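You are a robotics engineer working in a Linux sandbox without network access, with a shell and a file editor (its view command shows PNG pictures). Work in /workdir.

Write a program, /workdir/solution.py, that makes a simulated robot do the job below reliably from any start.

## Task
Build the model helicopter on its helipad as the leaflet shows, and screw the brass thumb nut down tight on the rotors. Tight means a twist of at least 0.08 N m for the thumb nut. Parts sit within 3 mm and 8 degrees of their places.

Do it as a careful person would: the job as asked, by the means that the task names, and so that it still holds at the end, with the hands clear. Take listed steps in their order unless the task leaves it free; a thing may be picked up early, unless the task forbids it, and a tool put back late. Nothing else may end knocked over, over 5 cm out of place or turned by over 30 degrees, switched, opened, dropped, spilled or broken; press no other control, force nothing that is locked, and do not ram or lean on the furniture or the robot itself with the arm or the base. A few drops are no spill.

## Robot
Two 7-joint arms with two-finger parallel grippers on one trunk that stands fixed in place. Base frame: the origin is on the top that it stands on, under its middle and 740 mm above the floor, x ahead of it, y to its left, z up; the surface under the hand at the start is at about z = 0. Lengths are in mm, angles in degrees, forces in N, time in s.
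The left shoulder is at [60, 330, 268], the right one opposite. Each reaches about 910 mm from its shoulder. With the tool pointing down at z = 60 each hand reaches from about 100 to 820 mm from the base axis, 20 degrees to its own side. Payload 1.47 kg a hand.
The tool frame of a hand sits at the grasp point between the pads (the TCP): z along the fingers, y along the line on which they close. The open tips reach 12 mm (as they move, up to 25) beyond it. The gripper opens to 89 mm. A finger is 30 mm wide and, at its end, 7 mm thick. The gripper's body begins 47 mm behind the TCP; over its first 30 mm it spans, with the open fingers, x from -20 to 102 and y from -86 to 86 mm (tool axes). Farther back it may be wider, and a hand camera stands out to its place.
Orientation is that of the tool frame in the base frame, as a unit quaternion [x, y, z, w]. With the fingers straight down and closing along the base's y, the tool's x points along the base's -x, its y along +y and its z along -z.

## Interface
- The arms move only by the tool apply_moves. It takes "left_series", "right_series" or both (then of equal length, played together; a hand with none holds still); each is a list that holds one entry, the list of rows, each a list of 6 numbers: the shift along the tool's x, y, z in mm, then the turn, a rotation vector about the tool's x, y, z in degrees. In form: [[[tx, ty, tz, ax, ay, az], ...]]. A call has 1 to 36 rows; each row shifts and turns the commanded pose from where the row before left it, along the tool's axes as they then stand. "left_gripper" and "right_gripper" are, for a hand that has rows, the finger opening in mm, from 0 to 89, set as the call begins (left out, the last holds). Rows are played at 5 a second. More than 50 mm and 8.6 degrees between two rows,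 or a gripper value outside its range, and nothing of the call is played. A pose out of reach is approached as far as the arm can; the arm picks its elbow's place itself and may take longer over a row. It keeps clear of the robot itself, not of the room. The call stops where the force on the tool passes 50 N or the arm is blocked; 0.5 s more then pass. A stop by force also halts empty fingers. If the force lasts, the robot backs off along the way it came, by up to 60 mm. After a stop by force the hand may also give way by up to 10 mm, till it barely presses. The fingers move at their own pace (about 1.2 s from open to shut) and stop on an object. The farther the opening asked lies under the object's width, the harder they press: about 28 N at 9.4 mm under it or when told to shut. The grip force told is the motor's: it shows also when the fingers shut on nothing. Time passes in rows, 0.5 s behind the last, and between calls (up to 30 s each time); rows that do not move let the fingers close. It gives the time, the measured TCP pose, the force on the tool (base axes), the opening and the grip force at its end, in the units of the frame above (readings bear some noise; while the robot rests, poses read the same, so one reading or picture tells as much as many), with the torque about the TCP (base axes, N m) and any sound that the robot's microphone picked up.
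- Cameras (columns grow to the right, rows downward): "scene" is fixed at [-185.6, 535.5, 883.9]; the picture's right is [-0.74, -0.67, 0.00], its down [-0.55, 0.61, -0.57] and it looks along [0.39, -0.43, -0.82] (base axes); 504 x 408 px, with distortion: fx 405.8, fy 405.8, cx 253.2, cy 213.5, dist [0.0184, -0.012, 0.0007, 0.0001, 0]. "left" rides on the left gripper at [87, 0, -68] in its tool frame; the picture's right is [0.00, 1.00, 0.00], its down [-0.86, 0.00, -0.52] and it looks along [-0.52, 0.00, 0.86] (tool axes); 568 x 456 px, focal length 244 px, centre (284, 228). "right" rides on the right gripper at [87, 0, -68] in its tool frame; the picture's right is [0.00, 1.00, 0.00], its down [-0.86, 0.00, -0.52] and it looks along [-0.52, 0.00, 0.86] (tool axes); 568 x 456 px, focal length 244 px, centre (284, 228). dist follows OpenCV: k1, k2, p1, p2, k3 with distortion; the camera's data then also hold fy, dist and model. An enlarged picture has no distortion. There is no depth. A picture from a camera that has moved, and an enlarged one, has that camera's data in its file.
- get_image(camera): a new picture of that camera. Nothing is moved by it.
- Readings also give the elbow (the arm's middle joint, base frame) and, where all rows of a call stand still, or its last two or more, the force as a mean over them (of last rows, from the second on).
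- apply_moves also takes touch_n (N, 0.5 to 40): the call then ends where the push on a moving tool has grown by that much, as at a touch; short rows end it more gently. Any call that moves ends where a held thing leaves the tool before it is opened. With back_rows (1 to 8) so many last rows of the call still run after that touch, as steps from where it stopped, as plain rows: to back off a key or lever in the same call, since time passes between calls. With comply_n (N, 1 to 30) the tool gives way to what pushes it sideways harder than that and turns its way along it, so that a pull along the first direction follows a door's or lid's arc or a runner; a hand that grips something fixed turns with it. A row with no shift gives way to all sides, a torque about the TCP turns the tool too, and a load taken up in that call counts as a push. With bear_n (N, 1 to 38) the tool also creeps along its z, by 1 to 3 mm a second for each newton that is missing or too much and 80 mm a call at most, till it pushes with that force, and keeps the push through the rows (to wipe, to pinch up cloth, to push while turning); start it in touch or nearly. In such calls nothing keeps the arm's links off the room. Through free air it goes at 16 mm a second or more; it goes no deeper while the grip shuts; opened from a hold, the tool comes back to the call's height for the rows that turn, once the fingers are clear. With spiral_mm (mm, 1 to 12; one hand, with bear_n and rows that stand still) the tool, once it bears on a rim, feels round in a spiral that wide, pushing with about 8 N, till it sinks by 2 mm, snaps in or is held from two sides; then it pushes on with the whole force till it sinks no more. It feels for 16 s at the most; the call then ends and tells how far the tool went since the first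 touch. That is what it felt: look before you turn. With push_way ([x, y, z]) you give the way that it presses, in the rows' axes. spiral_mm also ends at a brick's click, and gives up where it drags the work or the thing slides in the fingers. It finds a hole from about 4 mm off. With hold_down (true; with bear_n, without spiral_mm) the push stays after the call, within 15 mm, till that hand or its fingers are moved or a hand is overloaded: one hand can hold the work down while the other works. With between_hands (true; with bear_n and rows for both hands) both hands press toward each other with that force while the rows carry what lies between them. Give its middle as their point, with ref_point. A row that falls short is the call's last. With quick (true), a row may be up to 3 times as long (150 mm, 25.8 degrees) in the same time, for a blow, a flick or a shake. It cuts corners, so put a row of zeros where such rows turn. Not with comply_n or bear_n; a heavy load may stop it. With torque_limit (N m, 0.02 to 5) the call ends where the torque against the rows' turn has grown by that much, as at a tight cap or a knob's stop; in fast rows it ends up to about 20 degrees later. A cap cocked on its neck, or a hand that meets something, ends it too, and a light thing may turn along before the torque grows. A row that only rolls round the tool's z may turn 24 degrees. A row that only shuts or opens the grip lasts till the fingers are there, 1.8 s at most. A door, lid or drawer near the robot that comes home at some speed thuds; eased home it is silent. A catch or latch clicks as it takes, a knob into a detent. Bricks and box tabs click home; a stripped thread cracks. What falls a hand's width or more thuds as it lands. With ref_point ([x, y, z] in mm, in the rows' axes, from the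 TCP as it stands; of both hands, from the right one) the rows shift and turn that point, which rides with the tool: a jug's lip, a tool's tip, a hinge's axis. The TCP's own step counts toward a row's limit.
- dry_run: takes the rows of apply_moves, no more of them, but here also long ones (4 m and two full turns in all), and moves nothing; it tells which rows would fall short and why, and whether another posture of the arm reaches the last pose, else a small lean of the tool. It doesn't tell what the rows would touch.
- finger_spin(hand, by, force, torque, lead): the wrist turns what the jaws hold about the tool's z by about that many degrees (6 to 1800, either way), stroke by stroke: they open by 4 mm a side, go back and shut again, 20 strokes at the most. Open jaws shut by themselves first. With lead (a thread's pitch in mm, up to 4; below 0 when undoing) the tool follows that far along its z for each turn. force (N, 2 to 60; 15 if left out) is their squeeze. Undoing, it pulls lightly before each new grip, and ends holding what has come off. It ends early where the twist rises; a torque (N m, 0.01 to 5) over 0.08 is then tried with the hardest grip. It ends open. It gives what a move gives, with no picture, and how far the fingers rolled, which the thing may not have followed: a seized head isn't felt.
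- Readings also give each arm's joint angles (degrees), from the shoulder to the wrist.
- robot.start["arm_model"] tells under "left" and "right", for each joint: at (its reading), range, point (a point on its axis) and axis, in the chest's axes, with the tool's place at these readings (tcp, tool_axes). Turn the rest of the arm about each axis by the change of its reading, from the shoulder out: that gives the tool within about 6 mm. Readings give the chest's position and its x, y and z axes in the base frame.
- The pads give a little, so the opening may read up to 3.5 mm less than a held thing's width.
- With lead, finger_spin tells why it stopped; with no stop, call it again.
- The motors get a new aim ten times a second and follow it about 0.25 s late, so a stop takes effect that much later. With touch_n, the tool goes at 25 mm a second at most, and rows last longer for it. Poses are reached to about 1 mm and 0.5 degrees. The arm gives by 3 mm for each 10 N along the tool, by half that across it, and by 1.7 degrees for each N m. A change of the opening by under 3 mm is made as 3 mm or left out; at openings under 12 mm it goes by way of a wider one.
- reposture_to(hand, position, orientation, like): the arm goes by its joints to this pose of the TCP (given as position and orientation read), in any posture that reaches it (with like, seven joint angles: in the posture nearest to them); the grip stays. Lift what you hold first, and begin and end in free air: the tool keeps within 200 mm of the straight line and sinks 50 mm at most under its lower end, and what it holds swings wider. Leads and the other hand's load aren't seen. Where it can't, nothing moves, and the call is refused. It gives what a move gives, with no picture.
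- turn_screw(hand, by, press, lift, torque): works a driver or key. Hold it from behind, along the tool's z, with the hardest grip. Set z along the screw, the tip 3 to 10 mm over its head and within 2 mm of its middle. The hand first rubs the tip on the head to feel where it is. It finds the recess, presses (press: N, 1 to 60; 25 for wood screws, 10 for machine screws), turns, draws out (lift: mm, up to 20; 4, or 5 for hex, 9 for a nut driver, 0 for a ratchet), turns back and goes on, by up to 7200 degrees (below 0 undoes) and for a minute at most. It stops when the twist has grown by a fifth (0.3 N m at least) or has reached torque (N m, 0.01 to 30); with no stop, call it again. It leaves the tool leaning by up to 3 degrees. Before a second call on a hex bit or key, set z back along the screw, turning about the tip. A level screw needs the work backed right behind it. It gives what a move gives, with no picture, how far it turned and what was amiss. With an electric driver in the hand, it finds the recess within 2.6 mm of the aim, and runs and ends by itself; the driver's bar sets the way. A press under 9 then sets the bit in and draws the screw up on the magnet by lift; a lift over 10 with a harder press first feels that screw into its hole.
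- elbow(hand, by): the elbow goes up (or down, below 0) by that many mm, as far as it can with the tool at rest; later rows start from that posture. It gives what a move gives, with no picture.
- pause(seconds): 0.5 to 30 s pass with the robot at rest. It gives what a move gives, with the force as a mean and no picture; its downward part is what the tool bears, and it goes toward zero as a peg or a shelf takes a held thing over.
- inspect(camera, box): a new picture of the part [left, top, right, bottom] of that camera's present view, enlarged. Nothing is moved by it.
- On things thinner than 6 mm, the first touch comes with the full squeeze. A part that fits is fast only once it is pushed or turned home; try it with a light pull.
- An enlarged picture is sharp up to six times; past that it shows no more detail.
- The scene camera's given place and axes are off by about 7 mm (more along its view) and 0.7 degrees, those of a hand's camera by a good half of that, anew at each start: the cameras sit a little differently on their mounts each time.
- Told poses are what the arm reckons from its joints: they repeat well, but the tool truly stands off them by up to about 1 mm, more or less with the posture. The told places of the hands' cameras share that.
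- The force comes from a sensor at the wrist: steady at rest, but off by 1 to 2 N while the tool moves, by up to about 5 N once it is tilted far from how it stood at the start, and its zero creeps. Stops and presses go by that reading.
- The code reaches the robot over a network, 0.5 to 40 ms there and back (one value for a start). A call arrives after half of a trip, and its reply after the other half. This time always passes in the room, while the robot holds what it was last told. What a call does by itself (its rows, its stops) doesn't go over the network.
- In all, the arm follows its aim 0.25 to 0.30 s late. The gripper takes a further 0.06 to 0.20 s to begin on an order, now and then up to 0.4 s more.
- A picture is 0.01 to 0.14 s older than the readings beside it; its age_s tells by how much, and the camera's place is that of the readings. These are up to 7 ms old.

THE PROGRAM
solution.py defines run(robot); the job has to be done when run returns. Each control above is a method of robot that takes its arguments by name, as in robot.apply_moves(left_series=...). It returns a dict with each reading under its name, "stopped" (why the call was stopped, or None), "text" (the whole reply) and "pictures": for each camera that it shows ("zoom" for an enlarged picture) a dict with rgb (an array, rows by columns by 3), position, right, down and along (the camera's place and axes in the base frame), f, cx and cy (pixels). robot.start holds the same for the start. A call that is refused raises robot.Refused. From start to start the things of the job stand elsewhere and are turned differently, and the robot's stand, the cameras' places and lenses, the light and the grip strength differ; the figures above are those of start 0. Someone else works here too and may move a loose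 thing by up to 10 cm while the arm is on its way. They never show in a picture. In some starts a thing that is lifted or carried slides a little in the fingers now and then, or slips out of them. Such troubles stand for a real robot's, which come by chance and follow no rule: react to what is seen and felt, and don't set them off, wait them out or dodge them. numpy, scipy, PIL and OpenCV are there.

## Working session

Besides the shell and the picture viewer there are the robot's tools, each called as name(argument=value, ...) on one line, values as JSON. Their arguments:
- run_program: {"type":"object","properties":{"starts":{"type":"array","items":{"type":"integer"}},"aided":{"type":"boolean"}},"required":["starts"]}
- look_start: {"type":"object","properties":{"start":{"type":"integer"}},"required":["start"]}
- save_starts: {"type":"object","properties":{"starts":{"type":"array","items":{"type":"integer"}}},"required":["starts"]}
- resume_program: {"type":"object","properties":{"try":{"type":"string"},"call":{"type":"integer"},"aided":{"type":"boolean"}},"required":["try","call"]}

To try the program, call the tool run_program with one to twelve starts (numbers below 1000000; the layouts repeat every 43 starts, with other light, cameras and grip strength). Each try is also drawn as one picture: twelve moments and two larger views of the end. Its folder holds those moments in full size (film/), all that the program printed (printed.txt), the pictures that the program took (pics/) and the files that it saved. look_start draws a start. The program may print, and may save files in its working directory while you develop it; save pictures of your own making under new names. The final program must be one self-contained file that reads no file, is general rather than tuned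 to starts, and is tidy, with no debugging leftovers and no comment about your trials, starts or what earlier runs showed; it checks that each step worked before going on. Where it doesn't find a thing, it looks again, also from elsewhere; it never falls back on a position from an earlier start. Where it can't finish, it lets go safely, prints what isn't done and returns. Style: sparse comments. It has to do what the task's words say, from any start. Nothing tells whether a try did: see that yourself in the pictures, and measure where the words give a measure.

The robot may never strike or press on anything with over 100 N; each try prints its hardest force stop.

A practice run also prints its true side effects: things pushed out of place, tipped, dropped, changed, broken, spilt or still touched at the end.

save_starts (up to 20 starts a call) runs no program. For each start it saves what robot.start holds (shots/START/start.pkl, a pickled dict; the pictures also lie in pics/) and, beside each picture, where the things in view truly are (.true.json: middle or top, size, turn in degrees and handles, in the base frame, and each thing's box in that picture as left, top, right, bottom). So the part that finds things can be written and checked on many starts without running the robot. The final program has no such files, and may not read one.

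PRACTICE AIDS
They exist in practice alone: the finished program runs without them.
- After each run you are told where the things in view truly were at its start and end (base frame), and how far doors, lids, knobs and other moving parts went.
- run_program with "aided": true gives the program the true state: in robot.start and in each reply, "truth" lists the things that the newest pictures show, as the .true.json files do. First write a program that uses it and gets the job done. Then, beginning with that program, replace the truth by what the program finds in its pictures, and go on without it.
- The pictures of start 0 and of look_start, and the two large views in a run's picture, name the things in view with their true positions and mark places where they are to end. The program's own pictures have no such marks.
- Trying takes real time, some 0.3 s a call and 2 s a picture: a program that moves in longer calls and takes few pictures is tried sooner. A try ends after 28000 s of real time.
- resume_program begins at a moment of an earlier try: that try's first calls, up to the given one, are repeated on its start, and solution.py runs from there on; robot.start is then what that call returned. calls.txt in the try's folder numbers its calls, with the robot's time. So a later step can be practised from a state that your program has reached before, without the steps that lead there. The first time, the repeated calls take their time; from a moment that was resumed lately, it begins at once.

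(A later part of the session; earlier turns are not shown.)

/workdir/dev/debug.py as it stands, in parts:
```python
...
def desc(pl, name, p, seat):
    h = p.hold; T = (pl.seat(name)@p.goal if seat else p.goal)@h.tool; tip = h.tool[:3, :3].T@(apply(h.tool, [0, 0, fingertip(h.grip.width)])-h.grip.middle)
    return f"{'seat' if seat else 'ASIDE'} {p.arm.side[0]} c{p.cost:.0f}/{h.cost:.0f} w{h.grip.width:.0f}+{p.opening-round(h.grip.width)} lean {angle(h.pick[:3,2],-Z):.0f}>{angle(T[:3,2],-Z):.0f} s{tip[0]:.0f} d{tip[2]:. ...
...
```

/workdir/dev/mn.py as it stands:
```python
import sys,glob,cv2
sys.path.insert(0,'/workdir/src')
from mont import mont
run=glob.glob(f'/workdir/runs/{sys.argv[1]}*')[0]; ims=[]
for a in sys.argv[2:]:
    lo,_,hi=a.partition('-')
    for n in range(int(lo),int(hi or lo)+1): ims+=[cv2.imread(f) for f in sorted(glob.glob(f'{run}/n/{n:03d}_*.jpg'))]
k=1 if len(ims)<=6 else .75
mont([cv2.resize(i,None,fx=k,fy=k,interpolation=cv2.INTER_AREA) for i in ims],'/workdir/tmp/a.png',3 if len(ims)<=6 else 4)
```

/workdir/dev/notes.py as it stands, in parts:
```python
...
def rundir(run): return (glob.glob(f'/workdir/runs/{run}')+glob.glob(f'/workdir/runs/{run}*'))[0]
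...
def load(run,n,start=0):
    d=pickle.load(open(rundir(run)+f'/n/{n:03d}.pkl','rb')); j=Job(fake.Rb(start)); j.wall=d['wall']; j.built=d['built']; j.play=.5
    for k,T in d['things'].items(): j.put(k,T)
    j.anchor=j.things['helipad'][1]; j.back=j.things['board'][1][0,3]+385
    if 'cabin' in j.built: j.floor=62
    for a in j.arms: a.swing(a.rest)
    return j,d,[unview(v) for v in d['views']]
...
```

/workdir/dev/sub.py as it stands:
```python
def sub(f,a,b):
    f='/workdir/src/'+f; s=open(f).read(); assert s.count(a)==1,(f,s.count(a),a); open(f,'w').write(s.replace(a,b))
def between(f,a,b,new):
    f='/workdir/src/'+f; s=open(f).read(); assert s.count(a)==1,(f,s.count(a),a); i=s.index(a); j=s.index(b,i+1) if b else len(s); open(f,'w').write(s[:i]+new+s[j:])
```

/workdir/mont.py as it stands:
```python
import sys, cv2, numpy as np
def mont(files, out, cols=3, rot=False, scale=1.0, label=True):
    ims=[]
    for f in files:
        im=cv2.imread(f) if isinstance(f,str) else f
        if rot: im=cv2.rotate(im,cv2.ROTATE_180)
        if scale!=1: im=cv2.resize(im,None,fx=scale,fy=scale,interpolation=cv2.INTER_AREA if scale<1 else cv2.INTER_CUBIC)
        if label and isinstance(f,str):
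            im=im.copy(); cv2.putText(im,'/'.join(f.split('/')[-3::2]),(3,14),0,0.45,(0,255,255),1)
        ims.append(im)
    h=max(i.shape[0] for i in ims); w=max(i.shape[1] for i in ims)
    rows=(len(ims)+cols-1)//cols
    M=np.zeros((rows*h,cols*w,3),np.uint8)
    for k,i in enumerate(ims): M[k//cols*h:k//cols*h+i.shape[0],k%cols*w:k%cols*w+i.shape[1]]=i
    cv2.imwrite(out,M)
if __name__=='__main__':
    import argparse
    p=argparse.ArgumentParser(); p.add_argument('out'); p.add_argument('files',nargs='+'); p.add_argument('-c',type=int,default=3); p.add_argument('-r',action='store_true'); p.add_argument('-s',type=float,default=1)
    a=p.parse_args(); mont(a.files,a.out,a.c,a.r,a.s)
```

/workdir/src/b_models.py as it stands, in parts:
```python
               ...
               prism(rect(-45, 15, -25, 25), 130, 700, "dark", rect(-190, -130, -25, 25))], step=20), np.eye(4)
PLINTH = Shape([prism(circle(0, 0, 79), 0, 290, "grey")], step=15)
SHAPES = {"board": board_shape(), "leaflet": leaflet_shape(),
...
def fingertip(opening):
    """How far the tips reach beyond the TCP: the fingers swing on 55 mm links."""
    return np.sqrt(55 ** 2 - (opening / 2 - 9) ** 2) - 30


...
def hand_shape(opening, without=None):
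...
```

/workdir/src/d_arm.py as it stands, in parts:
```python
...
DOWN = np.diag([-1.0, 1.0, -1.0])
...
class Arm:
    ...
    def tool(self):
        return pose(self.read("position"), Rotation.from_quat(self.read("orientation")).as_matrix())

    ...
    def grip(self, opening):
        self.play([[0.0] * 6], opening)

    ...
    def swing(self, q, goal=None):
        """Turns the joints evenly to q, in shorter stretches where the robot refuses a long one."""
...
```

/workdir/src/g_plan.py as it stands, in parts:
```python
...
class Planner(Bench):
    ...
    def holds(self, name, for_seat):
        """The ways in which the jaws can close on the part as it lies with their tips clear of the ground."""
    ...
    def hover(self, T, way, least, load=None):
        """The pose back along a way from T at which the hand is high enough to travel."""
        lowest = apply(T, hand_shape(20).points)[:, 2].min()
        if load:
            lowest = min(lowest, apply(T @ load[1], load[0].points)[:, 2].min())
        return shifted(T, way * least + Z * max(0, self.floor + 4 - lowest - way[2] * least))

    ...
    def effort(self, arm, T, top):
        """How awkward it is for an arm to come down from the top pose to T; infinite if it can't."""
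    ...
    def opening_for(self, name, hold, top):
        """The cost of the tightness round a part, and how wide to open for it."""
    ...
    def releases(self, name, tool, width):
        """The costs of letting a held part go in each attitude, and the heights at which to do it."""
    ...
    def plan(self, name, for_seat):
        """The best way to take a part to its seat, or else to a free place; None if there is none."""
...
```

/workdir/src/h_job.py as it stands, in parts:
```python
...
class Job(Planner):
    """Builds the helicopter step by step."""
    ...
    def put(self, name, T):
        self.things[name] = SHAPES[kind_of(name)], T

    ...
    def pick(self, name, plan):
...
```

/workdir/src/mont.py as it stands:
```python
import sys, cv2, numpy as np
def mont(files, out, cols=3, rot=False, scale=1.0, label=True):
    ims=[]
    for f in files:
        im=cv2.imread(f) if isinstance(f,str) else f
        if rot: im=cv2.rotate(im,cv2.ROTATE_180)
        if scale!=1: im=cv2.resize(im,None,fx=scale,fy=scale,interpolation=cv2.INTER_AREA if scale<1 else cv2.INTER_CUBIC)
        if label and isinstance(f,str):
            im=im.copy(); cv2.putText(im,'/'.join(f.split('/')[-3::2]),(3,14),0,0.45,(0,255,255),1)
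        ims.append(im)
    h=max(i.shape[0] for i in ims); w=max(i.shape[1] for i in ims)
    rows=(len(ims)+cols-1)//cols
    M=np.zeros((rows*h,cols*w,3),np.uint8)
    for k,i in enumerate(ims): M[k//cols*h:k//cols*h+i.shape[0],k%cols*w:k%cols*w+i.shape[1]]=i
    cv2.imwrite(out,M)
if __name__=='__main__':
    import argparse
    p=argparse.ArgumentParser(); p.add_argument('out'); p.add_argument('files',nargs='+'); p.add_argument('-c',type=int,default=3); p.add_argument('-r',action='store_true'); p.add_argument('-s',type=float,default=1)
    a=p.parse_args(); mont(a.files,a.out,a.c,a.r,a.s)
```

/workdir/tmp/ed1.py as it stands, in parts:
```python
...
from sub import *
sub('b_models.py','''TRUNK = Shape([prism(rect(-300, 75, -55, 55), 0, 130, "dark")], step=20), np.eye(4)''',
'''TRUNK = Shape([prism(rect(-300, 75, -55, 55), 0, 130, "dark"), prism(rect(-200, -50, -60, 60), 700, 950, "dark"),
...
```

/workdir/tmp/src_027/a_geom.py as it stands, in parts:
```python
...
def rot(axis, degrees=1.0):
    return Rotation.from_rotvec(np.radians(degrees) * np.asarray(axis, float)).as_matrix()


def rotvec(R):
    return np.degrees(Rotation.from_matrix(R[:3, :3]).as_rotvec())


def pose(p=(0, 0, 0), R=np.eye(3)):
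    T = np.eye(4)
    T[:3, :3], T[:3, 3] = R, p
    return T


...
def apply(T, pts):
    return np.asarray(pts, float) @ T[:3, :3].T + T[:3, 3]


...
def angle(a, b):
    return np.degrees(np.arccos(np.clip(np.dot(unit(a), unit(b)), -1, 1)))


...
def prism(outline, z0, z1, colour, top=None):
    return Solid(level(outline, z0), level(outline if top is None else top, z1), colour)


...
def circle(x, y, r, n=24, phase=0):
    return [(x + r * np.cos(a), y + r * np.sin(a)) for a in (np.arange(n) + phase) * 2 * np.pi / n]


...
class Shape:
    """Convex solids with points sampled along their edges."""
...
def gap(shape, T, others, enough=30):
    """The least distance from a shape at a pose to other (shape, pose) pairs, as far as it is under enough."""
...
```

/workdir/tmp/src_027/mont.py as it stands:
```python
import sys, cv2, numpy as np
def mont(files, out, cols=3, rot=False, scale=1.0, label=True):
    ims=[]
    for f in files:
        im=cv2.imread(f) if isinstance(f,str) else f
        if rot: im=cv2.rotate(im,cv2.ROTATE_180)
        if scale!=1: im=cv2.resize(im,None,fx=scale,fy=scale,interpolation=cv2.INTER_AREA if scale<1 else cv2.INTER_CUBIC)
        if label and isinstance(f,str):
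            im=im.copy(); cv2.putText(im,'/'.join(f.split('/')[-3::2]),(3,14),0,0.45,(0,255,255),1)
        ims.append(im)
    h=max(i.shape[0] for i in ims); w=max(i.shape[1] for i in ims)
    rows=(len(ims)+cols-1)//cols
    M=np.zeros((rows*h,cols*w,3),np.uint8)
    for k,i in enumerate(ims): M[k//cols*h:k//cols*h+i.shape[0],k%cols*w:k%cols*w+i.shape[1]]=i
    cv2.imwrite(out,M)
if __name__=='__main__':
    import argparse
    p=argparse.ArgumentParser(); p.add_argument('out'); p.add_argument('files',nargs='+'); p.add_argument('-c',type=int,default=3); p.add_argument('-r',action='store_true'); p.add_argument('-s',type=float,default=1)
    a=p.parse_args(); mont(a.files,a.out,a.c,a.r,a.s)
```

```bash
cd /workdir && cat dev/debug.py; python tmp/pl1.py; cat > tmp/pl2.py <<'E'
import sys; sys.path.insert(0,'/workdir/dev')
from notes import *
data,base=pickle.load(open('/workdir/runs/036_start12/data.pkl','rb'))
print(base)
for w,T,why,deg in data[:200]:
    if 'meet' not in why: continue
    h=hand_shape(w); out=[]
    for i,s in enumerate(h.solids):
        p=apply(T,Shape([s],step=3).probes); r=np.linalg.norm((p-base)[:,:2],axis=1); k=r.argmin(); out.append((round(r[k]),i,round(p[k,2])))
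    print(w,why[-24:],deg,sorted(out)[:3],T[:3,3].round(),T[:3,2].round(2))
E
python tmp/pl2.py | head -70
```

```text
import pickle, os, time
np.set_printoptions(precision=1, suppress=True, linewidth=200)
LOG = open("log.txt", "w"); NOTES = [0]
def say(*a): print(*a, file=LOG, flush=True)
def overlay(v, items, others=()):
    im = np.ascontiguousarray((255*(v.rgb[:, :, ::-1]/255.)**.65).astype(np.uint8))
    for (sh, T), col in zip(items, [(255, 0, 255), (0, 255, 255)]):
        k, _ = sh.seen_edges(apply(inv(T), v.eye)); p = apply(T, sh.at[k]); p = p[v.clear(p, others)]
        for u in v.project(p): cv2.circle(im, tuple(int(x) for x in np.round(u*8)), 6, col, -1, cv2.LINE_AA, 3)
    return im
def note(job, tag, name, fit, views, before=None, arm=None):
    NOTES[0] += 1; n = NOTES[0]
    sh = SHAPES[kind_of(name)] if isinstance(name, str) else name; label = name if isinstance(name, str) else ""
    s = f"#{n} {tag} {label}"
    if fit is not None:
        s += f" s{fit.support:.2f} c{getattr(fit,'tint',0):.2f} n{fit.seen:.0f}"
        if len(fit.supports) > 1: s += f" {np.round(fit.supports, 2).tolist()}"
        if before is not None:
            A = hand_axes(arm.tool) if arm else np.eye(3); piv = apply(inv(before), apply(arm.tool, 20*Z)) if arm else sh.middle if label else on_helipad("cowl")
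            s += f" d{(apply(fit.pose, piv)-apply(before, piv))@A} r{rotvec(fit.pose[:3,:3]@before[:3,:3].T)@A}"
        else: s += f" at {apply(fit.pose, sh.middle)} tilt {angle(fit.pose[:3,2], Z):.0f}"
    say(s)
    os.makedirs("n", exist_ok=True)
    for i, v in enumerate(views):
        im = overlay(v, [(sh, fit.pose)] if fit is not None else [])
        cv2.putText(im, f"{n} {tag} {label}", (4, 18), 0, .6, (0, 255, 255), 2); cv2.imwrite(f"n/{n:03d}_{i}.jpg", im)
    key = lambda shape: next((k for k, x in SHAPES.items() if x is shape), None)
    vs = [dict(png=cv2.imencode(".png", v.rgb)[1], f=v.f, c=v.centre, told=v.told, camera=v.camera,
               blockers=[(key(b) or next(w for w in range(90) if hand_shape(w, "camera") is b), T) for b, T in v.blockers]) for v in views]
    pickle.dump(dict(tag=tag, name=label, pose=None if fit is None else fit.pose, before=before, views=vs, built=list(job.built),
                     things={k: T for k, (_, T) in job.things.items()}, tool=arm and arm.tool, wall=job.wall), open(f"n/{n:03d}.pkl", "wb"))
def desc(pl, name, p, seat):
    h = p.hold; T = (pl.seat(name)@p.goal if seat else p.goal)@h.tool; tip = h.tool[:3, :3].T@(apply(h.tool, [0, 0, fingertip(h.grip.width)])-h.grip.middle)
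    return f"{'seat' if seat else 'ASIDE'} {p.arm.side[0]} c{p.cost:.0f}/{h.cost:.0f} w{h.grip.width:.0f}+{p.opening-round(h.grip.width)} lean {angle(h.pick[:3,2],-Z):.0f}>{angle(T[:3,2],-Z):.0f} s{tip[0]:.0f} d{tip[2]:.1f} at {pl.things[name][1][:3,3]}"
def checkpoint(job):
    state = dict(things={k: T for k, (_, T) in job.things.items()}, mounts=[a.mount for a in job.arms], clock=job.arms[0].readings["clock"],
                 **{k: getattr(job, k) for k in ("built", "doubtful", "surveys", "wall", "back", "floor", "play", "leads", "merits", "anchor")})
    pickle.dump(state, open(f"cp_{job.built[-1].replace(' ', '_')}.pkl", "wb"))
    say("checkpoint", job.built[-1], state["clock"], "cpu %.0f" % time.process_time())
def restore(job):
    if job.arms[0].readings["clock"] < 1: return False
    state = pickle.load(open(open("/workdir/dev/resume.txt").read().strip(), "rb"))
    for k, T in state.pop("things").items(): job.put(k, T)
    for a, m in zip(job.arms, state.pop("mounts")): a.mount = m
    job.__dict__.update(state); return True
def report(job):
    seen = {}
    for c in ("scene", "left", "right"):
        for t in job.arms[0].robot.get_image(camera=c).get("truth") or []: seen[t["name"], tuple(t["centre"])] = t
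    pad = next((t for t in seen.values() if t["name"] == "helipad"), None)
    if pad is None: return
    P = job.things["helipad"][1]; out = []
    names = {"landing gear": "gear", "tail boom": "boom", "tail fin": "fin", "engine cowl": "cowl", "rotor spacer": "spacer", "thumb nut": "nut"}
    for t in seen.values():
        k = names.get(t["name"], t["name"]); at = (np.array(t["centre"]) - pad["centre"]) @ P[:3, :3] + SHAPES["helipad"].middle
        if k == "rotor" and at[2] > 111: k = "second rotor"
        if k not in STEPS: continue
        d = at - on_helipad(k) - SHAPES[kind_of(k)].middle + (k == "nut") * 6.4 * Z; yaw = (t["yaw"] - pad["yaw"] + 180) % 360 - 180
        if kind_of(k) in ("gear", "rotor"): yaw = (yaw + 90) % 180 - 90
        out.append(f"{k[-7:]} {np.linalg.norm(d):.1f}/{0 if k in ROUND else yaw:.0f}" + ("/TILT" if abs(t["tilt"] - pad["tilt"]) > 4 else ""))
    say("TRUTH", len(out), "; ".join(out), "clock", job.arms[0].readings["clock"])
192 Counter({"the arm would meet the robot's body": 188, 'the arm would meet the other arm': 2, 'joint 7 at its end (1 is at the shoulder)': 1, 'the arm is stretched': 1}) [  59.9 -329.9  268.1]
(22, ' other arm', 1) 1 [54. 54. 54. 54. 54.]
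(22, "bot's body", 1) 44 [38. 56. 65. 74. 86.]
(22, "bot's body", 2) 38 [ 48.  57.  62.  66. 143.]
(22, "bot's body", 3) 47 [64. 75. 78. 81. 84.]
(22, "bot's body", 5) 17 [64. 76. 80. 82. 84.]
(60, ' other arm', 1) 1 [52. 52. 52. 52. 52.]
(60, "bot's body", 2) 13 [57. 59. 60. 60. 73.]
(60, "bot's body", 3) 18 [73. 75. 80. 83. 85.]
(60, "bot's body", 5) 11 [66. 69. 72. 74. 80.]
[  59.9 -329.9  268.1]
22 ld meet the robot's body 0.0 [(77, 6, 25), (80, 7, 37), (85, 8, 66)] [ 139. -255.   36.] [-0.83  0.1  -0.54]
22 ld meet the robot's body 0.0 [(72, 3, 24), (79, 2, 141), (82, 4, 31)] [ 143. -266.   26.] [-0.69 -0.32 -0.65]
22 ld meet the robot's body 0.0 [(54, 2, 129), (79, 6, 27), (86, 3, 16)] [ 115. -238.   36.] [-0.44 -0.31 -0.85]
22 ld meet the robot's body 0.0 [(52, 1, 121), (71, 0, 89), (72, 5, 62)] [ 151. -255.   34.] [-0.13 -0.06 -0.99]
22 ld meet the robot's body 0.0 [(66, 1, 152), (67, 8, 93), (70, 0, 120)] [ 116. -237.   59.] [-0.16 -0.24 -0.96]
22 ld meet the robot's body 0.0 [(73, 3, 50), (79, 4, 63), (80, 1, 165)] [ 115. -244.   59.] [-0.48 -0.23 -0.84]
22 ld meet the robot's body 0.0 [(62, 2, 114), (86, 1, 130), (107, 0, 97)] [ 163. -232.   46.] [-0.06 -0.11 -0.99]
22 ld meet the robot's body 0.0 [(72, 1, 107), (82, 0, 76), (83, 5, 106)] [ 107. -204.   27.] [-0.01 -0.04 -1.  ]
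22 ld meet the robot's body 0.0 [(78, 3, 57), (84, 4, 68), (95, 5, 105)] [ 129. -243.   54.] [-0.33 -0.7  -0.63]
22 ld meet the robot's body 0.0 [(80, 3, 40), (83, 4, 51), (85, 5, 83)] [ 141. -254.   54.] [-0.1  -0.5  -0.86]
22 ld meet the robot's body 0.0 [(72, 6, 31), (79, 3, 10), (79, 7, 43)] [ 119. -248.   32.] [-0.72 -0.14 -0.68]
22 ld meet the robot's body 0.0 [(84, 6, 26), (86, 7, 38), (87, 8, 78)] [ 170. -300.   42.] [-0.32 -0.71 -0.63]
22 ld meet the robot's body 0.0 [(65, 2, 110), (85, 1, 132), (111, 0, 101)] [ 193. -259.   54.] [-0.   -0.01 -1.  ]
22 ld meet the robot's body 0.0 [(52, 1, 150), (68, 8, 89), (69, 0, 115)] [ 158. -277.   59.] [-0.15 -0.17 -0.97]
22 ld meet the robot's body 0.0 [(66, 1, 141), (77, 5, 86), (79, 2, 101)] [ 166. -292.   46.] [-0.12 -0.47 -0.88]
22 ld meet the robot's body 0.0 [(76, 8, 95), (81, 1, 156), (83, 0, 116)] [ 172. -307.   56.] [-0.22 -0.61 -0.76]
22 ld meet the robot's body 0.0 [(54, 1, 142), (68, 5, 81), (71, 0, 107)] [ 124. -245.   54.] [ 0.   -0.25 -0.97]
22 ld meet the robot's body 0.0 [(63, 1, 134), (75, 0, 103), (77, 5, 77)] [ 159. -254.   50.] [-0.06 -0.09 -0.99]
22 ld meet the robot's body 0.0 [(50, 2, 130), (96, 1, 156), (104, 3, 41)] [ 137. -229.   53.] [ 0.11 -0.42 -0.9 ]
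22 ld meet the robot's body 0.0 [(81, 8, 73), (84, 1, 136), (88, 0, 97)] [ 160. -267.   34.] [-0.53  0.1  -0.84]
22 ld meet the robot's body 0.0 [(46, 1, 132), (65, 2, 107), (70, 0, 100)] [ 164. -278.   49.] [-0.08  0.01 -1.  ]
22 ld meet the robot's body 0.0 [(59, 2, 128), (94, 1, 140), (94, 6, 27)] [ 177. -291.   41.] [-0.38 -0.05 -0.92]
22 ld meet the robot's body 0.0 [(77, 3, 32), (82, 4, 45), (89, 5, 83)] [ 133. -249.   41.] [-0.14 -0.76 -0.64]
22 ld meet the robot's body 0.0 [(83, 1, 118), (92, 0, 87), (94, 5, 117)] [ 176. -252.   36.] [-0.11  0.02 -0.99]
22 ld meet the robot's body 0.0 [(58, 2, 148), (88, 1, 127), (88, 8, 71)] [ 168. -267.   53.] [ 0.06 -0.56 -0.82]
22 ld meet the robot's body 0.0 [(51, 2, 125), (103, 6, 20), (105, 3, 32)] [ 124. -222.   43.] [ 0.27 -0.52 -0.81]
22 ld meet the robot's body 0.0 [(62, 1, 123), (75, 5, 64), (77, 0, 91)] [ 117. -228.   30.] [ 0.05 -0.3  -0.95]
22 ld meet the robot's body 0.0 [(53, 2, 112), (88, 1, 131), (90, 6, 16)] [  95. -218.   29.] [-0.29 -0.28 -0.91]
22 ld meet the robot's body 0.0 [(43, 1, 145), (63, 5, 85), (64, 0, 111)] [ 115. -243.   54.] [-0.14 -0.13 -0.98]
22 ld meet the robot's body 0.0 [(80, 6, 43), (91, 3, 43), (91, 7, 49)] [ 152. -265.   43.] [-0.51 -0.68 -0.52]
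22 ld meet the robot's body 0.0 [(54, 1, 149), (65, 5, 88), (68, 0, 112)] [ 155. -275.   60.] [ 0.01 -0.4  -0.92]
22 ld meet the robot's body 0.0 [(73, 5, 75), (76, 1, 134), (77, 0, 101)] [ 116. -235.   38.] [-0.07 -0.36 -0.93]
22 ld meet the robot's body 0.0 [(79, 1, 113), (90, 8, 113), (91, 0, 83)] [ 164. -234.   35.] [-0.01 -0.01 -1.  ]
22 ld meet the robot's body 0.0 [(66, 1, 121), (68, 8, 65), (73, 0, 90)] [ 116. -239.   26.] [-0.43 -0.14 -0.89]
22 ld meet the robot's body 0.0 [(82, 6, 46), (89, 7, 58), (97, 3, 22)] [ 161. -272.   46.] [-0.86  0.05 -0.5 ]
22 ld meet the robot's body 0.0 [(54, 2, 131), (78, 6, 18), (80, 3, 11)] [ 109. -237.   26.] [-0.45 -0.42 -0.79]
22 ld meet the robot's body 0.0 [(48, 2, 135), (95, 1, 156), (100, 3, 41)] [ 145. -240.   55.] [-0.02 -0.39 -0.92]
22 ld meet the robot's body 0.0 [(55, 2, 127), (72, 6, 27), (78, 3, 14)] [ 113. -245.   34.] [-0.52 -0.28 -0.81]
22 ld meet the robot's body 0.0 [(84, 6, 50), (92, 7, 60), (100, 3, 30)] [ 173. -300.   44.] [-0.79 -0.3  -0.53]
22 ld meet the robot's body 0.0 [(72, 2, 103), (132, 1, 123), (154, 0, 92)] [ 172. -198.   45.] [-0.04 -0.   -1.  ]
22 ld meet the robot's body 0.0 [(83, 8, 103), (84, 6, 49), (85, 7, 63)] [ 165. -286.   58.] [-0.51 -0.14 -0.85]
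22 ld meet the robot's body 0.0 [(65, 8, 61), (68, 6, 19), (68, 7, 28)] [ 106. -244.   26.] [ 0.22 -0.61 -0.76]
22 ld meet the robot's body 0.0 [(65, 2, 108), (121, 1, 130), (134, 6, 19)] [ 207. -283.   34.] [-0.29  0.23 -0.93]
22 ld meet the robot's body 0.0 [(49, 1, 139), (63, 2, 105), (70, 0, 107)] [ 157. -280.   48.] [-0.26  0.14 -0.95]
22 ld meet the robot's body 0.0 [(72, 2, 89), (132, 1, 109), (154, 0, 78)] [ 172. -199.   30.] [-0.03 -0.02 -1.  ]
22 ld meet the robot's body 0.0 [(59, 1, 117), (78, 0, 87), (78, 5, 117)] [ 169. -253.   40.] [-0.02  0.01 -1.  ]
22 ld meet the robot's body 0.0 [(57, 1, 117), (80, 0, 85), (82, 8, 115)] [ 187. -298.   37.] [-0.02 -0.1  -1.  ]
22 ld meet the robot's body 0.0 [(82, 8, 76), (87, 0, 102), (87, 1, 134)] [ 172. -292.   40.] [-0.39  0.03 -0.92]
22 ld meet the robot's body 0.0 [(70, 2, 91), (130, 1, 108), (149, 3, 3)] [ 188. -221.   26.] [-0.05 -0.08 -1.  ]
22 ld meet the robot's body 0.0 [(58, 2, 125), (79, 3, 43), (79, 6, 28)] [ 107. -240.   49.] [ 0.37 -0.63 -0.68]
22 ld meet the robot's body 0.0 [(71, 1, 126), (87, 0, 95), (87, 8, 125)] [ 193. -280.   48.] [-0.02  0.02 -1.  ]
22 ld meet the robot's body 0.0 [(69, 1, 124), (72, 6, 14), (75, 3, 8)] [  90. -241.   31.] [ 0.11 -0.34 -0.93]
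22 ld meet the robot's body 0.0 [(67, 2, 138), (83, 3, 31), (90, 4, 43)] [ 161. -276.   40.] [-0.44 -0.32 -0.84]
22 ld meet the robot's body 0.0 [(78, 6, 34), (87, 7, 44), (89, 3, 14)] [ 135. -248.   27.] [-0.63 -0.56 -0.53]
22 ld meet the robot's body 0.0 [(80, 5, 84), (81, 3, 31), (83, 4, 44)] [ 151. -266.   39.] [-0.34 -0.44 -0.83]
22 ld meet the robot's body 0.0 [(64, 6, 19), (67, 3, 13), (74, 7, 30)] [  89. -243.   27.] [-0.07 -0.62 -0.78]
22 ld meet the robot's body 0.0 [(80, 5, 76), (86, 0, 102), (86, 3, 16)] [ 160. -277.   35.] [-0.19 -0.53 -0.82]
22 ld meet the robot's body 0.0 [(63, 2, 128), (70, 6, 51), (73, 3, 32)] [ 102. -245.   54.] [-0.69 -0.14 -0.71]
22 ld meet the robot's body 0.0 [(78, 5, 94), (79, 3, 42), (80, 1, 157)] [ 140. -253.   52.] [-0.31 -0.37 -0.88]
22 ld meet the robot's body 0.0 [(81, 3, 32), (88, 4, 44), (98, 6, 8)] [ 159. -277.   31.] [-0.71 -0.41 -0.58]
22 ld meet the robot's body 0.0 [(67, 1, 127), (70, 2, 103), (75, 5, 65)] [ 140. -259.   26.] [-0.2  -0.33 -0.92]
22 ld meet the robot's body 0.0 [(63, 2, 117), (110, 1, 135), (131, 0, 104)] [ 131. -184.   57.] [ 0.02 -0.05 -1.  ]
22 ld meet the robot's body 0.0 [(62, 1, 136), (74, 0, 103), (75, 5, 76)] [ 132. -233.   47.] [-0.12 -0.12 -0.99]
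22 ld meet the robot's body 0.0 [(80, 5, 87), (84, 3, 36), (84, 4, 51)] [ 152. -266.   44.] [-0.65  0.08 -0.76]
22 ld meet the robot's body 0.0 [(70, 2, 115), (129, 1, 130), (148, 8, 72)] [ 196. -224.   54.] [ 0.03 -0.12 -0.99]
22 ld meet the robot's body 0.0 [(78, 6, 24), (82, 7, 36), (89, 8, 68)] [ 153. -269.   32.] [-0.19 -0.81 -0.55]
22 ld meet the robot's body 0.0 [(71, 1, 130), (72, 5, 67), (77, 0, 93)] [ 144. -257.   29.] [-0.21 -0.33 -0.92]
22 ld meet the robot's body 0.0 [(81, 6, 30), (84, 7, 44), (85, 8, 85)] [ 143. -258.   39.] [-0.56 -0.26 -0.78]
22 ld meet the robot's body 0.0 [(82, 3, 32), (88, 4, 45), (98, 5, 84)] [ 158. -274.   35.] [-0.68 -0.32 -0.66]Traceback (most recent call last):
  File "/workdir/tmp/pl2.py", line 10, in <module>
    print(w,why[-24:],deg,sorted(out)[:3],T[:3,3].round(),T[:3,2].round(2))
    ~~~~~^^^^^^^^^^^^^^^^^^^^^^^^^^^^^^^^^^^^^^^^^^^^^^^^^^^^^^^^^^^^^^^^^^
BrokenPipeError: [Errno 32] Broken pipe
```

View /workdir/start0/pics/000_scene.png

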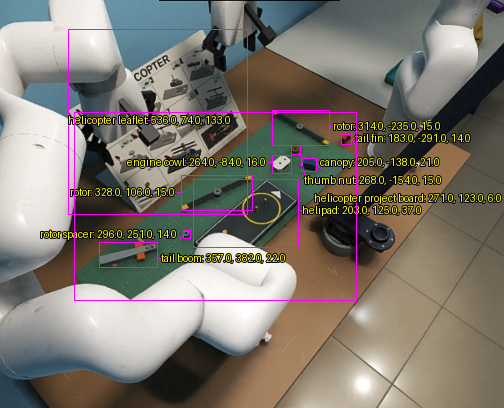

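```bash
cd /workdir && cat dev/notes.py dev/fake.py; cat > tmp/pl3.py <<'E'
import sys; sys.path.insert(0,'/workdir/dev')
from notes import *
data,base=pickle.load(open('/workdir/runs/036_start12/data.pkl','rb'))
data=[d for d in data if 'body' in d[2]]
for r1,h,r2 in [(79,290,79),(84,108,70),(84,100,64),(85,110,62),(85,120,62),(83,125,60),(85,95,66)]:
    P=Shape([prism(circle(0,0,r1),0,h,'grey'),prism(circle(0,0,r2),h,291,'grey')],step=8)
    g=np.array([gap(hand_shape(w),T,[(P,pose(base*(1,1,0)))],60) for w,T,_,_ in data])
    print(r1,h,r2,np.percentile(g,[0,10,25,50,75,90,95,98,100]).round(1),(g>1.5).sum())
E
python tmp/pl3.py
```

```text
import sys; sys.path[:0]=['/workdir/dev','/workdir/src']
import pickle,glob,time
from h_job import *
import h_job,fake
from mont import mont
np.set_printoptions(precision=2,suppress=True,linewidth=200)
_src=open('/workdir/dev/debug.py').read(); exec(_src[_src.index('def overlay'):_src.index('def note')]); exec(_src[_src.index('def desc'):_src.index('def checkpoint')])
h_job.say=print; h_job.note=lambda *a,**k:0; h_job.desc=desc
def rundir(run): return (glob.glob(f'/workdir/runs/{run}')+glob.glob(f'/workdir/runs/{run}*'))[0]
def unview(d):
    v=View(dict(rgb=cv2.imdecode(d['png'],1),f=d['f'],cx=d['c'][0]+.5,cy=d['c'][1]+.5,position=d['told'][:3,3],right=d['told'][:3,0],down=d['told'][:3,1],along=d['told'][:3,2]))
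    v.camera=d['camera']; v.blockers=[(SHAPES[b] if isinstance(b,str) else hand_shape(b,"camera"),T) for b,T in d['blockers']]; return v
def load(run,n,start=0):
    d=pickle.load(open(rundir(run)+f'/n/{n:03d}.pkl','rb')); j=Job(fake.Rb(start)); j.wall=d['wall']; j.built=d['built']; j.play=.5
    for k,T in d['things'].items(): j.put(k,T)
    j.anchor=j.things['helipad'][1]; j.back=j.things['board'][1][0,3]+385
    if 'cabin' in j.built: j.floor=62
    for a in j.arms: a.swing(a.rest)
    return j,d,[unview(v) for v in d['views']]
def find(run,pat):
    import re
    return [int(l.split()[0][1:]) for l in open(rundir(run)+'/log.txt') if l[0]=='#' and re.search(pat,l)]
import pickle,sys,json,numpy as np
sys.path[:0]=['/workdir/src','/workdir/dev']
from d_arm import *
class Rb:
    class Refused(Exception): pass
    def __init__(s,n):
        s.start=pickle.load(open(f'/workdir/shots/{n}/start.pkl','rb')); s.rd=dict(s.start); s.n=0
        s.start['truth']=[t for c in ('scene','left','right') for t in json.load(open(f'/workdir/shots/{n}/pics/000_{c}.true.json'))['things']]
        s.arms={k:Arm(s,k,s.rd) for k in ('left','right')}
    def put(s,side,q,T,dt):
        s.rd.update({f'{side}_joint angles':list(q),f'{side}_position':T[:3,3].tolist(),f'{side}_orientation':Rotation.from_matrix(T[:3,:3]).as_quat().tolist(),'stopped':None}); s.rd['clock']+=dt; s.n+=1
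        return dict(s.rd)
    def reposture_to(s,hand,position,orientation,like):
        return s.put(hand,like,pose(position,Rotation.from_quat(orientation).as_matrix()),.7+np.abs(s.arms[hand].joints-like).max()/50)
    def apply_moves(s,**k):
        side='left' if 'left_series' in k else 'right'; a=s.arms[side]; T=a.tool; q=a.joints
        for r in k[side+'_series'][0]:
            T=T@pose(r[:3],rot(r[3:])); q2=a.solve(T,q); q=q if q2 is None else q2
        if side+'_gripper' in k: s.rd[side+'_gripper_width']=k[side+'_gripper']
        return s.put(side,q,T,.5+.2*len(k[side+'_series'][0]))
    def inspect(s,camera,box):
        C=s.arms[camera].tool@CAMERA; k=568/(box[2]-box[0])
        p=dict(rgb=np.zeros((456,568,3),np.uint8),f=FOCAL*k,cx=(284-box[0])*k,cy=(228-box[1])*k,position=C[:3,3],right=C[:3,0],down=C[:3,1],along=C[:3,2])
        return dict(pictures={'zoom':p,camera:p})
    def get_image(s,camera): return s.inspect(camera if camera!='scene' else 'left',[0,0,568,456])|({'pictures':{'scene':0}} if camera=='scene' else {})

    def pause(s,seconds): return dict(s.rd)
79 290 79 [-40.3 -24.  -16.6  -6.2   0.6   3.5   4.6   5.8  38.5] 39
84 108 70 [-31.4 -16.4 -12.1  -8.   -3.2  -0.3   1.3   5.7  43.7] 9
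84 100 64 [-25.4 -14.6 -10.8  -6.3  -2.3   0.9   4.    8.2  47.4] 17
85 110 62 [-23.5 -15.9 -11.9  -7.5  -3.3  -0.4   1.4   5.9  47.3] 10
85 120 62 [-24.4 -16.8 -13.   -8.8  -4.5  -1.7  -0.4   1.2  43.2] 3
83 125 60 [-22.4 -16.5 -13.   -8.   -2.6   0.1   0.9   1.9  40.7] 9
85 95 66 [-27.4 -15.3 -11.5  -7.2  -3.3  -0.3   4.3   6.8  46.6] 15
```

```bash
cd /workdir && python - <<'E'
import sys; sys.path.insert(0,'dev')
from sub import *
sub('b_models.py','PLINTH = Shape([prism(circle(0, 0, 79), 0, 290, "grey")], step=15)','PLINTH = Shape([prism(circle(0, 0, 84), 0, 122, "grey"), prism(circle(0, 0, 64), 122, 290, "grey")], step=12)')
E
grep -nE "^==|^!!|fin" runs/033_start12/log.txt | cut -c1-170 | head -40
cat > tmp/p12.py <<'E'
import sys; sys.path.insert(0,'/workdir/dev')
from notes import *
def cp(run,part,start):
    st=pickle.load(open(rundir(run)+f'/cp_{part}.pkl','rb')); j=Job(fake.Rb(start))
    for k,T in st.pop('things').items(): j.put(k,T)
    for a,m in zip(j.arms,st.pop('mounts')): a.mount=m
    j.__dict__.update(st)
    for a in j.arms: a.swing(a.rest)
    return j
if __name__=='__main__':
  for run,s in (('033_start12',12),('030_start10',10)):
    j=cp(run,'cowl',s); T=j.things['fin'][1]; print(T[:3,3],rotvec(T),[a.base for a in j.arms],{k:v[1][:2,3] for k,v in j.things.items() if k not in j.built})
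    for seat in (True,False):
        t=time.time(); p=j.plan('fin',seat); print(seat,p and desc(j,'fin',p,seat),time.time()-t)
        if p: print(gap(hand_shape(p.opening),p.hold.pick,j.plinths),p.hold.pick[:3,2])
E
python tmp/p12.py
```

```text
1:{'rotor': 1.22, 'second rotor': 1.13, 'cabin': 1.07, 'boom': 1.18, 'gear': 0.98, 'cowl': 1.12, 'canopy': 0.91, 'fin': 1.1, 'nut': 0.95, 'spacer': 1.05} [229.3 -56.    7
3:== gear seat r c39/20 w56+16 lean 0>0 s0 d1.5 at [159.8 229.2   8. ] 70.5
17:== cabin seat l c22/15 w44+16 lean 10>10 s-0 d11.2 at [302.3 328.5   8. ] 128.7
32:== boom seat r c36/21 w22+16 lean 16>0 s0 d3.0 at [371.2 174.3  11.1] 178.5
47:== canopy seat l c117/77 w42+16 lean 12>0 s0 d-1.5 at [ 192.9 -387.3    8. ] 228.2
67:== cowl seat l c28/10 w52+16 lean 0>0 s0 d6.0 at [423.1 -80.6   8. ] 277.1
81:== fin seat l c111/67 w6+16 lean 20>20 s11 d7.5 at [ 150.6 -363.4    8. ] 321.6
82:!! the left arm can't get down there
83:#50 examine 1.16 fin s0.90 c0.71 n407 [0.92, 0.88] at [ 152.1 -362.2   24.5] tilt 0
84:== fin seat r c137/67 w6+16 lean 20>20 s11 d7.5 at [ 152.1 -362.2    8. ] 352.7
85:!! the right arm can't get down there
86:#51 examine 1.18 fin s0.89 c0.78 n385 [0.91, 0.87] at [ 151.7 -362.6   24.5] tilt 0
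87:== fin ASIDE l c124/72 w6+16 lean 40>29 s8 d2.2 at [ 151.7 -362.6    8. ] 393.4
88:!! the left arm has no posture for that
89:#52 examine 1.18 fin s0.89 c0.78 n385 [0.88, 0.91] at [ 151.8 -362.6   24.5] tilt 0
90:== fin ASIDE r c171/84 w6+16 lean 50>32 s-8 d0.7 at [ 151.8 -362.6    8. ] 412.9
91:!! the right arm can't get down there
92:#53 examine 1.16 fin s0.87 c0.80 n378 [0.92, 0.81] at [ 151.8 -362.2   24.5] tilt 0
93:== fin ASIDE r c136/72 w6+16 lean 40>29 s8 d2.2 at [ 151.8 -362.2    8. ] 447.5
94:!! the right arm can't get down there
95:#54 examine 1.17 fin s0.88 c0.80 n385 [0.89, 0.87] at [ 151.7 -362.6   24.5] tilt 0
96:== fin seat l c314/67 w6+16 lean 20>20 s11 d7.5 at [ 151.8 -362.6    8. ] 474.3
97:!! the left arm can't get down there
98:#55 examine 1.18 fin s0.91 c0.73 n407 [0.92, 0.89] at [ 152.2 -362.2   24.5] tilt 0
99:== fin seat r c346/67 w6+16 lean 20>20 s11 d7.5 at [ 152.2 -362.2    8. ] 515.0
100:!! the right arm can't get down there
101:#56 examine 1.18 fin s0.89 c0.79 n385 [0.9, 0.88] at [ 151.8 -362.6   24.5] tilt 0
102:== fin ASIDE l c381/120 w6+16 lean 41>29 s11 d2.2 at [ 151.8 -362.6    8. ] 554.4
103:!! the left arm can't get down there
104:#57 examine 1.17 fin s0.90 c0.73 n409 [0.87, 0.93] at [ 152.1 -362.2   24.5] tilt 0
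105:== fin ASIDE r c380/84 w6+16 lean 50>32 s-8 d0.7 at [ 152.1 -362.2    8. ] 594.8
106:!! the right arm can't get down there
107:#58 examine 1.16 fin s0.88 c0.79 n411 [0.84, 0.91] at [ 151.4 -362.2   24.5] tilt 0
108:== fin ASIDE r c421/120 w6+16 lean 41>29 s11 d2.2 at [ 151.4 -362.2    8. ] 640.9
109:!! the right arm can't get down there
110:#59 examine 1.18 fin s0.90 c0.78 n385 [0.91, 0.88] at [ 151.8 -362.5   24.5] tilt 0
111:== fin seat l c524/67 w6+16 lean 20>20 s11 d7.5 at [ 151.8 -362.5    8. ] 669.9
112:!! the left arm can't get down there
113:#60 examine 1.17 fin s0.90 c0.72 n409 [0.88, 0.92] at [ 152.1 -362.3   24.5] tilt 0
114:== fin seat r c557/67 w6+16 lean 20>20 s11 d7.5 at [ 152.1 -362.3    8. ] 710.3Traceback (most recent call last):
  File "/workdir/tmp/p12.py", line 12, in <module>
    j=cp(run,'cowl',s); T=j.things['fin'][1]; print(T[:3,3],rotvec(T),[a.base for a in j.arms],{k:v[1][:2,3] for k,v in j.things.items() if k not in j.built})
  File "/workdir/tmp/p12.py", line 4, in cp
    st=pickle.load(open(rundir(run)+f'/cp_{part}.pkl','rb')); j=Job(fake.Rb(start))
                                                                    ~~~~~~~^^^^^^^
  File "/workdir/dev/fake.py", line 7, in __init__
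    s.start=pickle.load(open(f'/workdir/shots/{n}/start.pkl','rb')); s.rd=dict(s.start); s.n=0
                        ~~~~^^^^^^^^^^^^^^^^^^^^^^^^^^^^^^^^^^^^^^
FileNotFoundError: [Errno 2] No such file or directory: '/workdir/shots/12/start.pkl'
```

```bash
cd /workdir && ls shots; sed -i 's/j=Job(fake.Rb(start))$/j=Job(fake.Rb(0))/' tmp/p12.py; python tmp/p12.py; python dev/mn.py 033_start12 50 51
```

```text
0
1
10
11
2
3
4
5
6
7
8
9
[ 150.63 -363.38    8.01] [-0.01 -0.   10.14] [array([ 59.8, 329.9, 268. ]), array([  59.8, -330.1,  268. ])] {'leaflet': array([460.92, -46.31]), 'board': array([284.56, -45.51]), 'rotor': array([348.8 , -25.43]), 'second rotor': array([ 334.33, -326.89]), 'fin': array([ 150.63, -363.38]), 'nut': array([ 278.21, -380.84]), 'spacer': array([256.97, 209.9 ])}
True None 5.361251354217529
False None 10.051645994186401
[ 145.43 -288.62    9.38] [  0.93   1.07 174.39] [array([ 59.8, 329.9, 268. ]), array([  59.8, -330.1,  268. ])] {'leaflet': array([463.17,  12.81]), 'board': array([286.77,   9.82]), 'rotor': array([ 394.47, -312.55]), 'fin': array([ 145.43, -288.62]), 'nut': array([ 278.91, -345.81]), 'spacer': array([333.22, 159.77]), 'second rotor': array([443.81,  40.94])}
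True seat l c166/83 w6+10 lean 31>30 s11 d4.5 at [ 145.43 -288.62    9.38] 6.013866901397705
2.4462390966239127 [-0.51  0.04 -0.86]
False ASIDE l c110/58 w6+10 lean 21>20 s11 d7.5 at [ 145.43 -288.62    9.38] 9.210674285888672
1.8962149319590793 [-0.35  0.02 -0.94]
```

View /workdir/tmp/a.png

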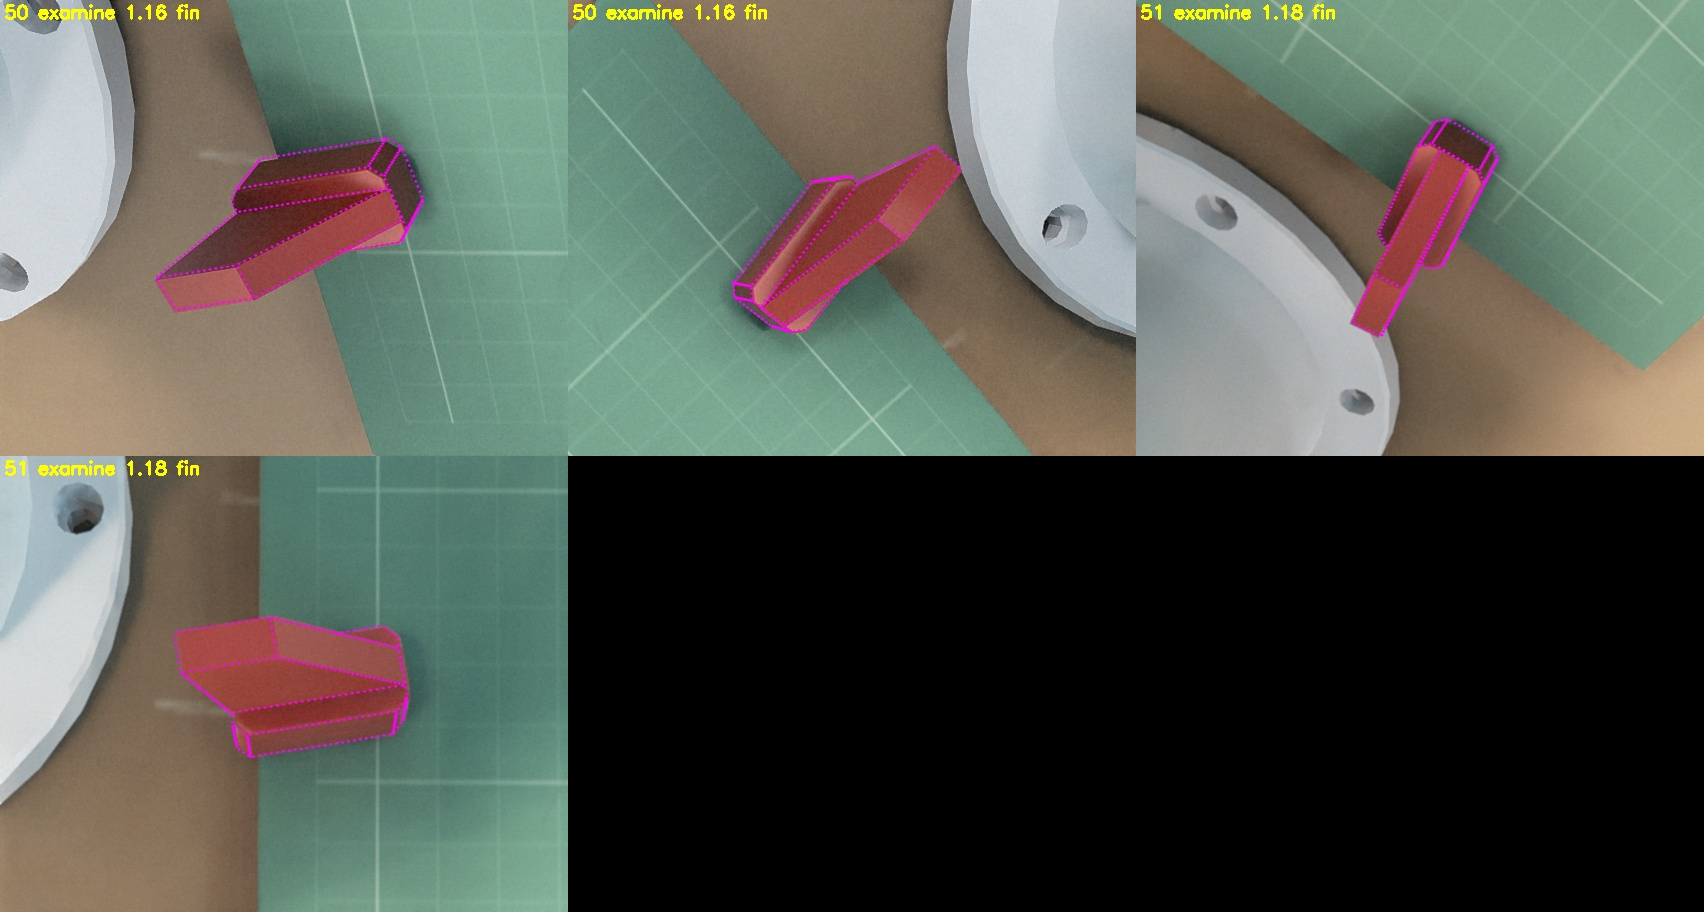

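```bash
cd /workdir && cat > tmp/p12b.py <<'E'
import sys; sys.path.insert(0,'/workdir/tmp')
from p12 import *
j=cp('033_start12','cowl',12); j.memory={}
hs=j.holds('fin',False); print(len(hs))
out=[]
for h in hs:
    top=j.hover(h.pick,-h.pick[:3,2],50)
    g=gap(hand_shape(round(h.grip.width)+6),h.pick,j.plinths)
    if g>0:
        tip=h.tool[:3,:3].T@(apply(h.tool,[0,0,fingertip(h.grip.width)])-h.grip.middle)
        out.append(f"c{h.cost:.0f} w{h.grip.width} lean {angle(h.pick[:3,2],-Z):.0f} s{tip[0]:.0f} d{tip[2]:.1f} g{g:.1f} cam {h.pick[2,0]:.1f} open {j.opening_for('fin',h,top)} eff {[round(j.effort(a,h.pick,top),0) for a in j.arms]} rel {j.releases('fin',h.tool,h.grip.width)[0].min():.0f}")
print(len(out)); print('\n'.join(out[:40]))
E
python tmp/p12b.py
```

```text
2340
8
c93 w6 lean 50 s-11 d2.2 g0.1 cam 0.8 open (inf, None) eff [inf, np.float64(44.0)] rel 16
c93 w6 lean 50 s11 d2.3 g0.1 cam -0.8 open (inf, None) eff [inf, np.float64(9.0)] rel 16
c120 w6 lean 41 s-11 d2.3 g1.5 cam 0.6 open (inf, None) eff [inf, np.float64(25.0)] rel 11
c120 w6 lean 41 s11 d2.2 g1.5 cam -0.6 open (inf, None) eff [inf, np.float64(14.0)] rel 11
c127 w6 lean 51 s-8 d-0.0 g1.9 cam 0.8 open (inf, None) eff [inf, inf] rel 16
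c127 w6 lean 51 s8 d-0.0 g1.9 cam -0.8 open (inf, None) eff [inf, np.float64(9.0)] rel 16
c130 w6 lean 51 s-11 d3.0 g1.4 cam 0.8 open (inf, None) eff [inf, inf] rel 16
c130 w6 lean 51 s11 d3.0 g1.4 cam -0.8 open (inf, None) eff [inf, np.float64(9.0)] rel 16
```

```bash
cd /workdir && cat > tmp/p12c.py <<'E'
import sys; sys.path.insert(0,'/workdir/tmp')
from p12 import *
j=cp('033_start12','cowl',12); T=j.things['fin'][1]
face=np.array([(x,0,z) for x in np.arange(-9,15.1,.5) for z in np.arange(0.25,12,.5)])
for lean in range(10,65,5):
  best=None
  for roll in (0,):
    R=rot(Y,lean)@DOWN
    for sx in np.arange(10,35,1.):
        low=1.3+15*np.sin(np.radians(lean))
        tip=np.array([sx,0,low]); tool=pose(tip-R[:,2]*fingertip(14),R)
        P=T@tool
        gs=[gap(Shape([s],step=4),P,j.plinths) for s in hand_shape(20).solids]
        q=(face-tip)@R; a=np.sum((np.abs(q[:,0])<15)&(q[:,2]<0))*.25
        if min(gs)>1.5: print(lean,sx,a,np.round(gs,0)); break
E
python tmp/p12c.py
```

```text
30 26.0 0.0 [30. 29.  2. 23. 30. 30. 15. 17. 26.]
35 15.0 3.5 [30. 29.  2. 19. 22. 28.  9. 14. 21.]
40 10.0 17.75 [30. 30.  8. 15. 23. 27.  5. 11. 20.]
45 10.0 13.75 [30. 30. 13. 13. 24. 27.  5. 12. 21.]
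50 10.0 12.5 [30. 30. 18. 16. 23. 30.  6. 13. 24.]
55 10.0 12.25 [30. 30. 24. 19. 25. 30.  7. 14. 28.]
60 10.0 13.5 [30. 30. 30. 17. 28. 30.  8. 15. 30.]
```

```bash
cd /workdir && sed -i 's/np.arange(10,35,1.)/np.arange(-10,35,1.)/; s/for roll in (0,):/for roll in (0,180):/; s/R=rot(Y,lean)@DOWN/R=rot(Y,lean)@DOWN@rot(Z,roll)/; s/print(lean,sx,a,np.round(gs,0))/print(lean,roll,sx,a,np.round(gs,0),round(gap(hand_shape(20,"finger"),P,[TABLE,j.things["board"]]),1))/' tmp/p12c.py; python tmp/p12c.py
```

```text
10 180 27.0 14.75 [18.  2. 30. 17. 16. 15. 20. 30. 26.] 14.4
15 180 18.0 51.5 [14.  2. 30.  9. 11. 11. 19. 24. 25.] 14.3
20 180 10.0 76.5 [14.  4. 30.  2.  6.  8. 14. 19. 22.] 14.2
25 180 9.0 56.75 [18. 10. 30.  2.  7. 11. 12. 19. 23.] 13.9
30 0 26.0 0.0 [30. 29.  2. 23. 30. 30. 15. 17. 26.] 13.5
30 180 9.0 40.25 [22. 17. 30.  2.  8. 14. 13. 18. 27.] 13.5
35 0 15.0 3.5 [30. 29.  2. 19. 22. 28.  9. 14. 21.] 13.1
35 180 8.0 36.5 [26. 23. 30.  2.  9. 16. 15. 18. 27.] 13.1
40 0 7.0 38.0 [30. 28.  5. 13. 21. 27.  2.  9. 17.] 12.5
40 180 7.0 38.0 [30. 28. 30.  2.  9. 17. 13. 21. 27.] 6.6
45 0 6.0 42.75 [30. 30. 10. 10. 21. 27.  2. 10. 19.] 11.9
45 180 6.0 42.75 [30. 30. 30.  2. 10. 19. 10. 21. 27.] -3.7
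50 0 5.0 54.5 [30. 30. 15. 12. 19. 27.  2. 10. 20.] 11.2
50 180 5.0 54.5 [30. 30. 30.  2. 10. 20. 12. 19. 27.] -5.9
55 0 4.0 66.0 [30. 30. 20. 14. 20. 29.  2. 11. 23.] 10.4
55 180 4.0 66.0 [30. 30. 30.  2. 11. 23. 14. 20. 29.] -16.1
60 0 3.0 77.5 [30. 30. 27. 14. 22. 30.  2. 12. 26.] 9.5
60 180 3.0 77.5 [30. 30. 30.  2. 12. 26. 14. 22. 30.] -26.1
```

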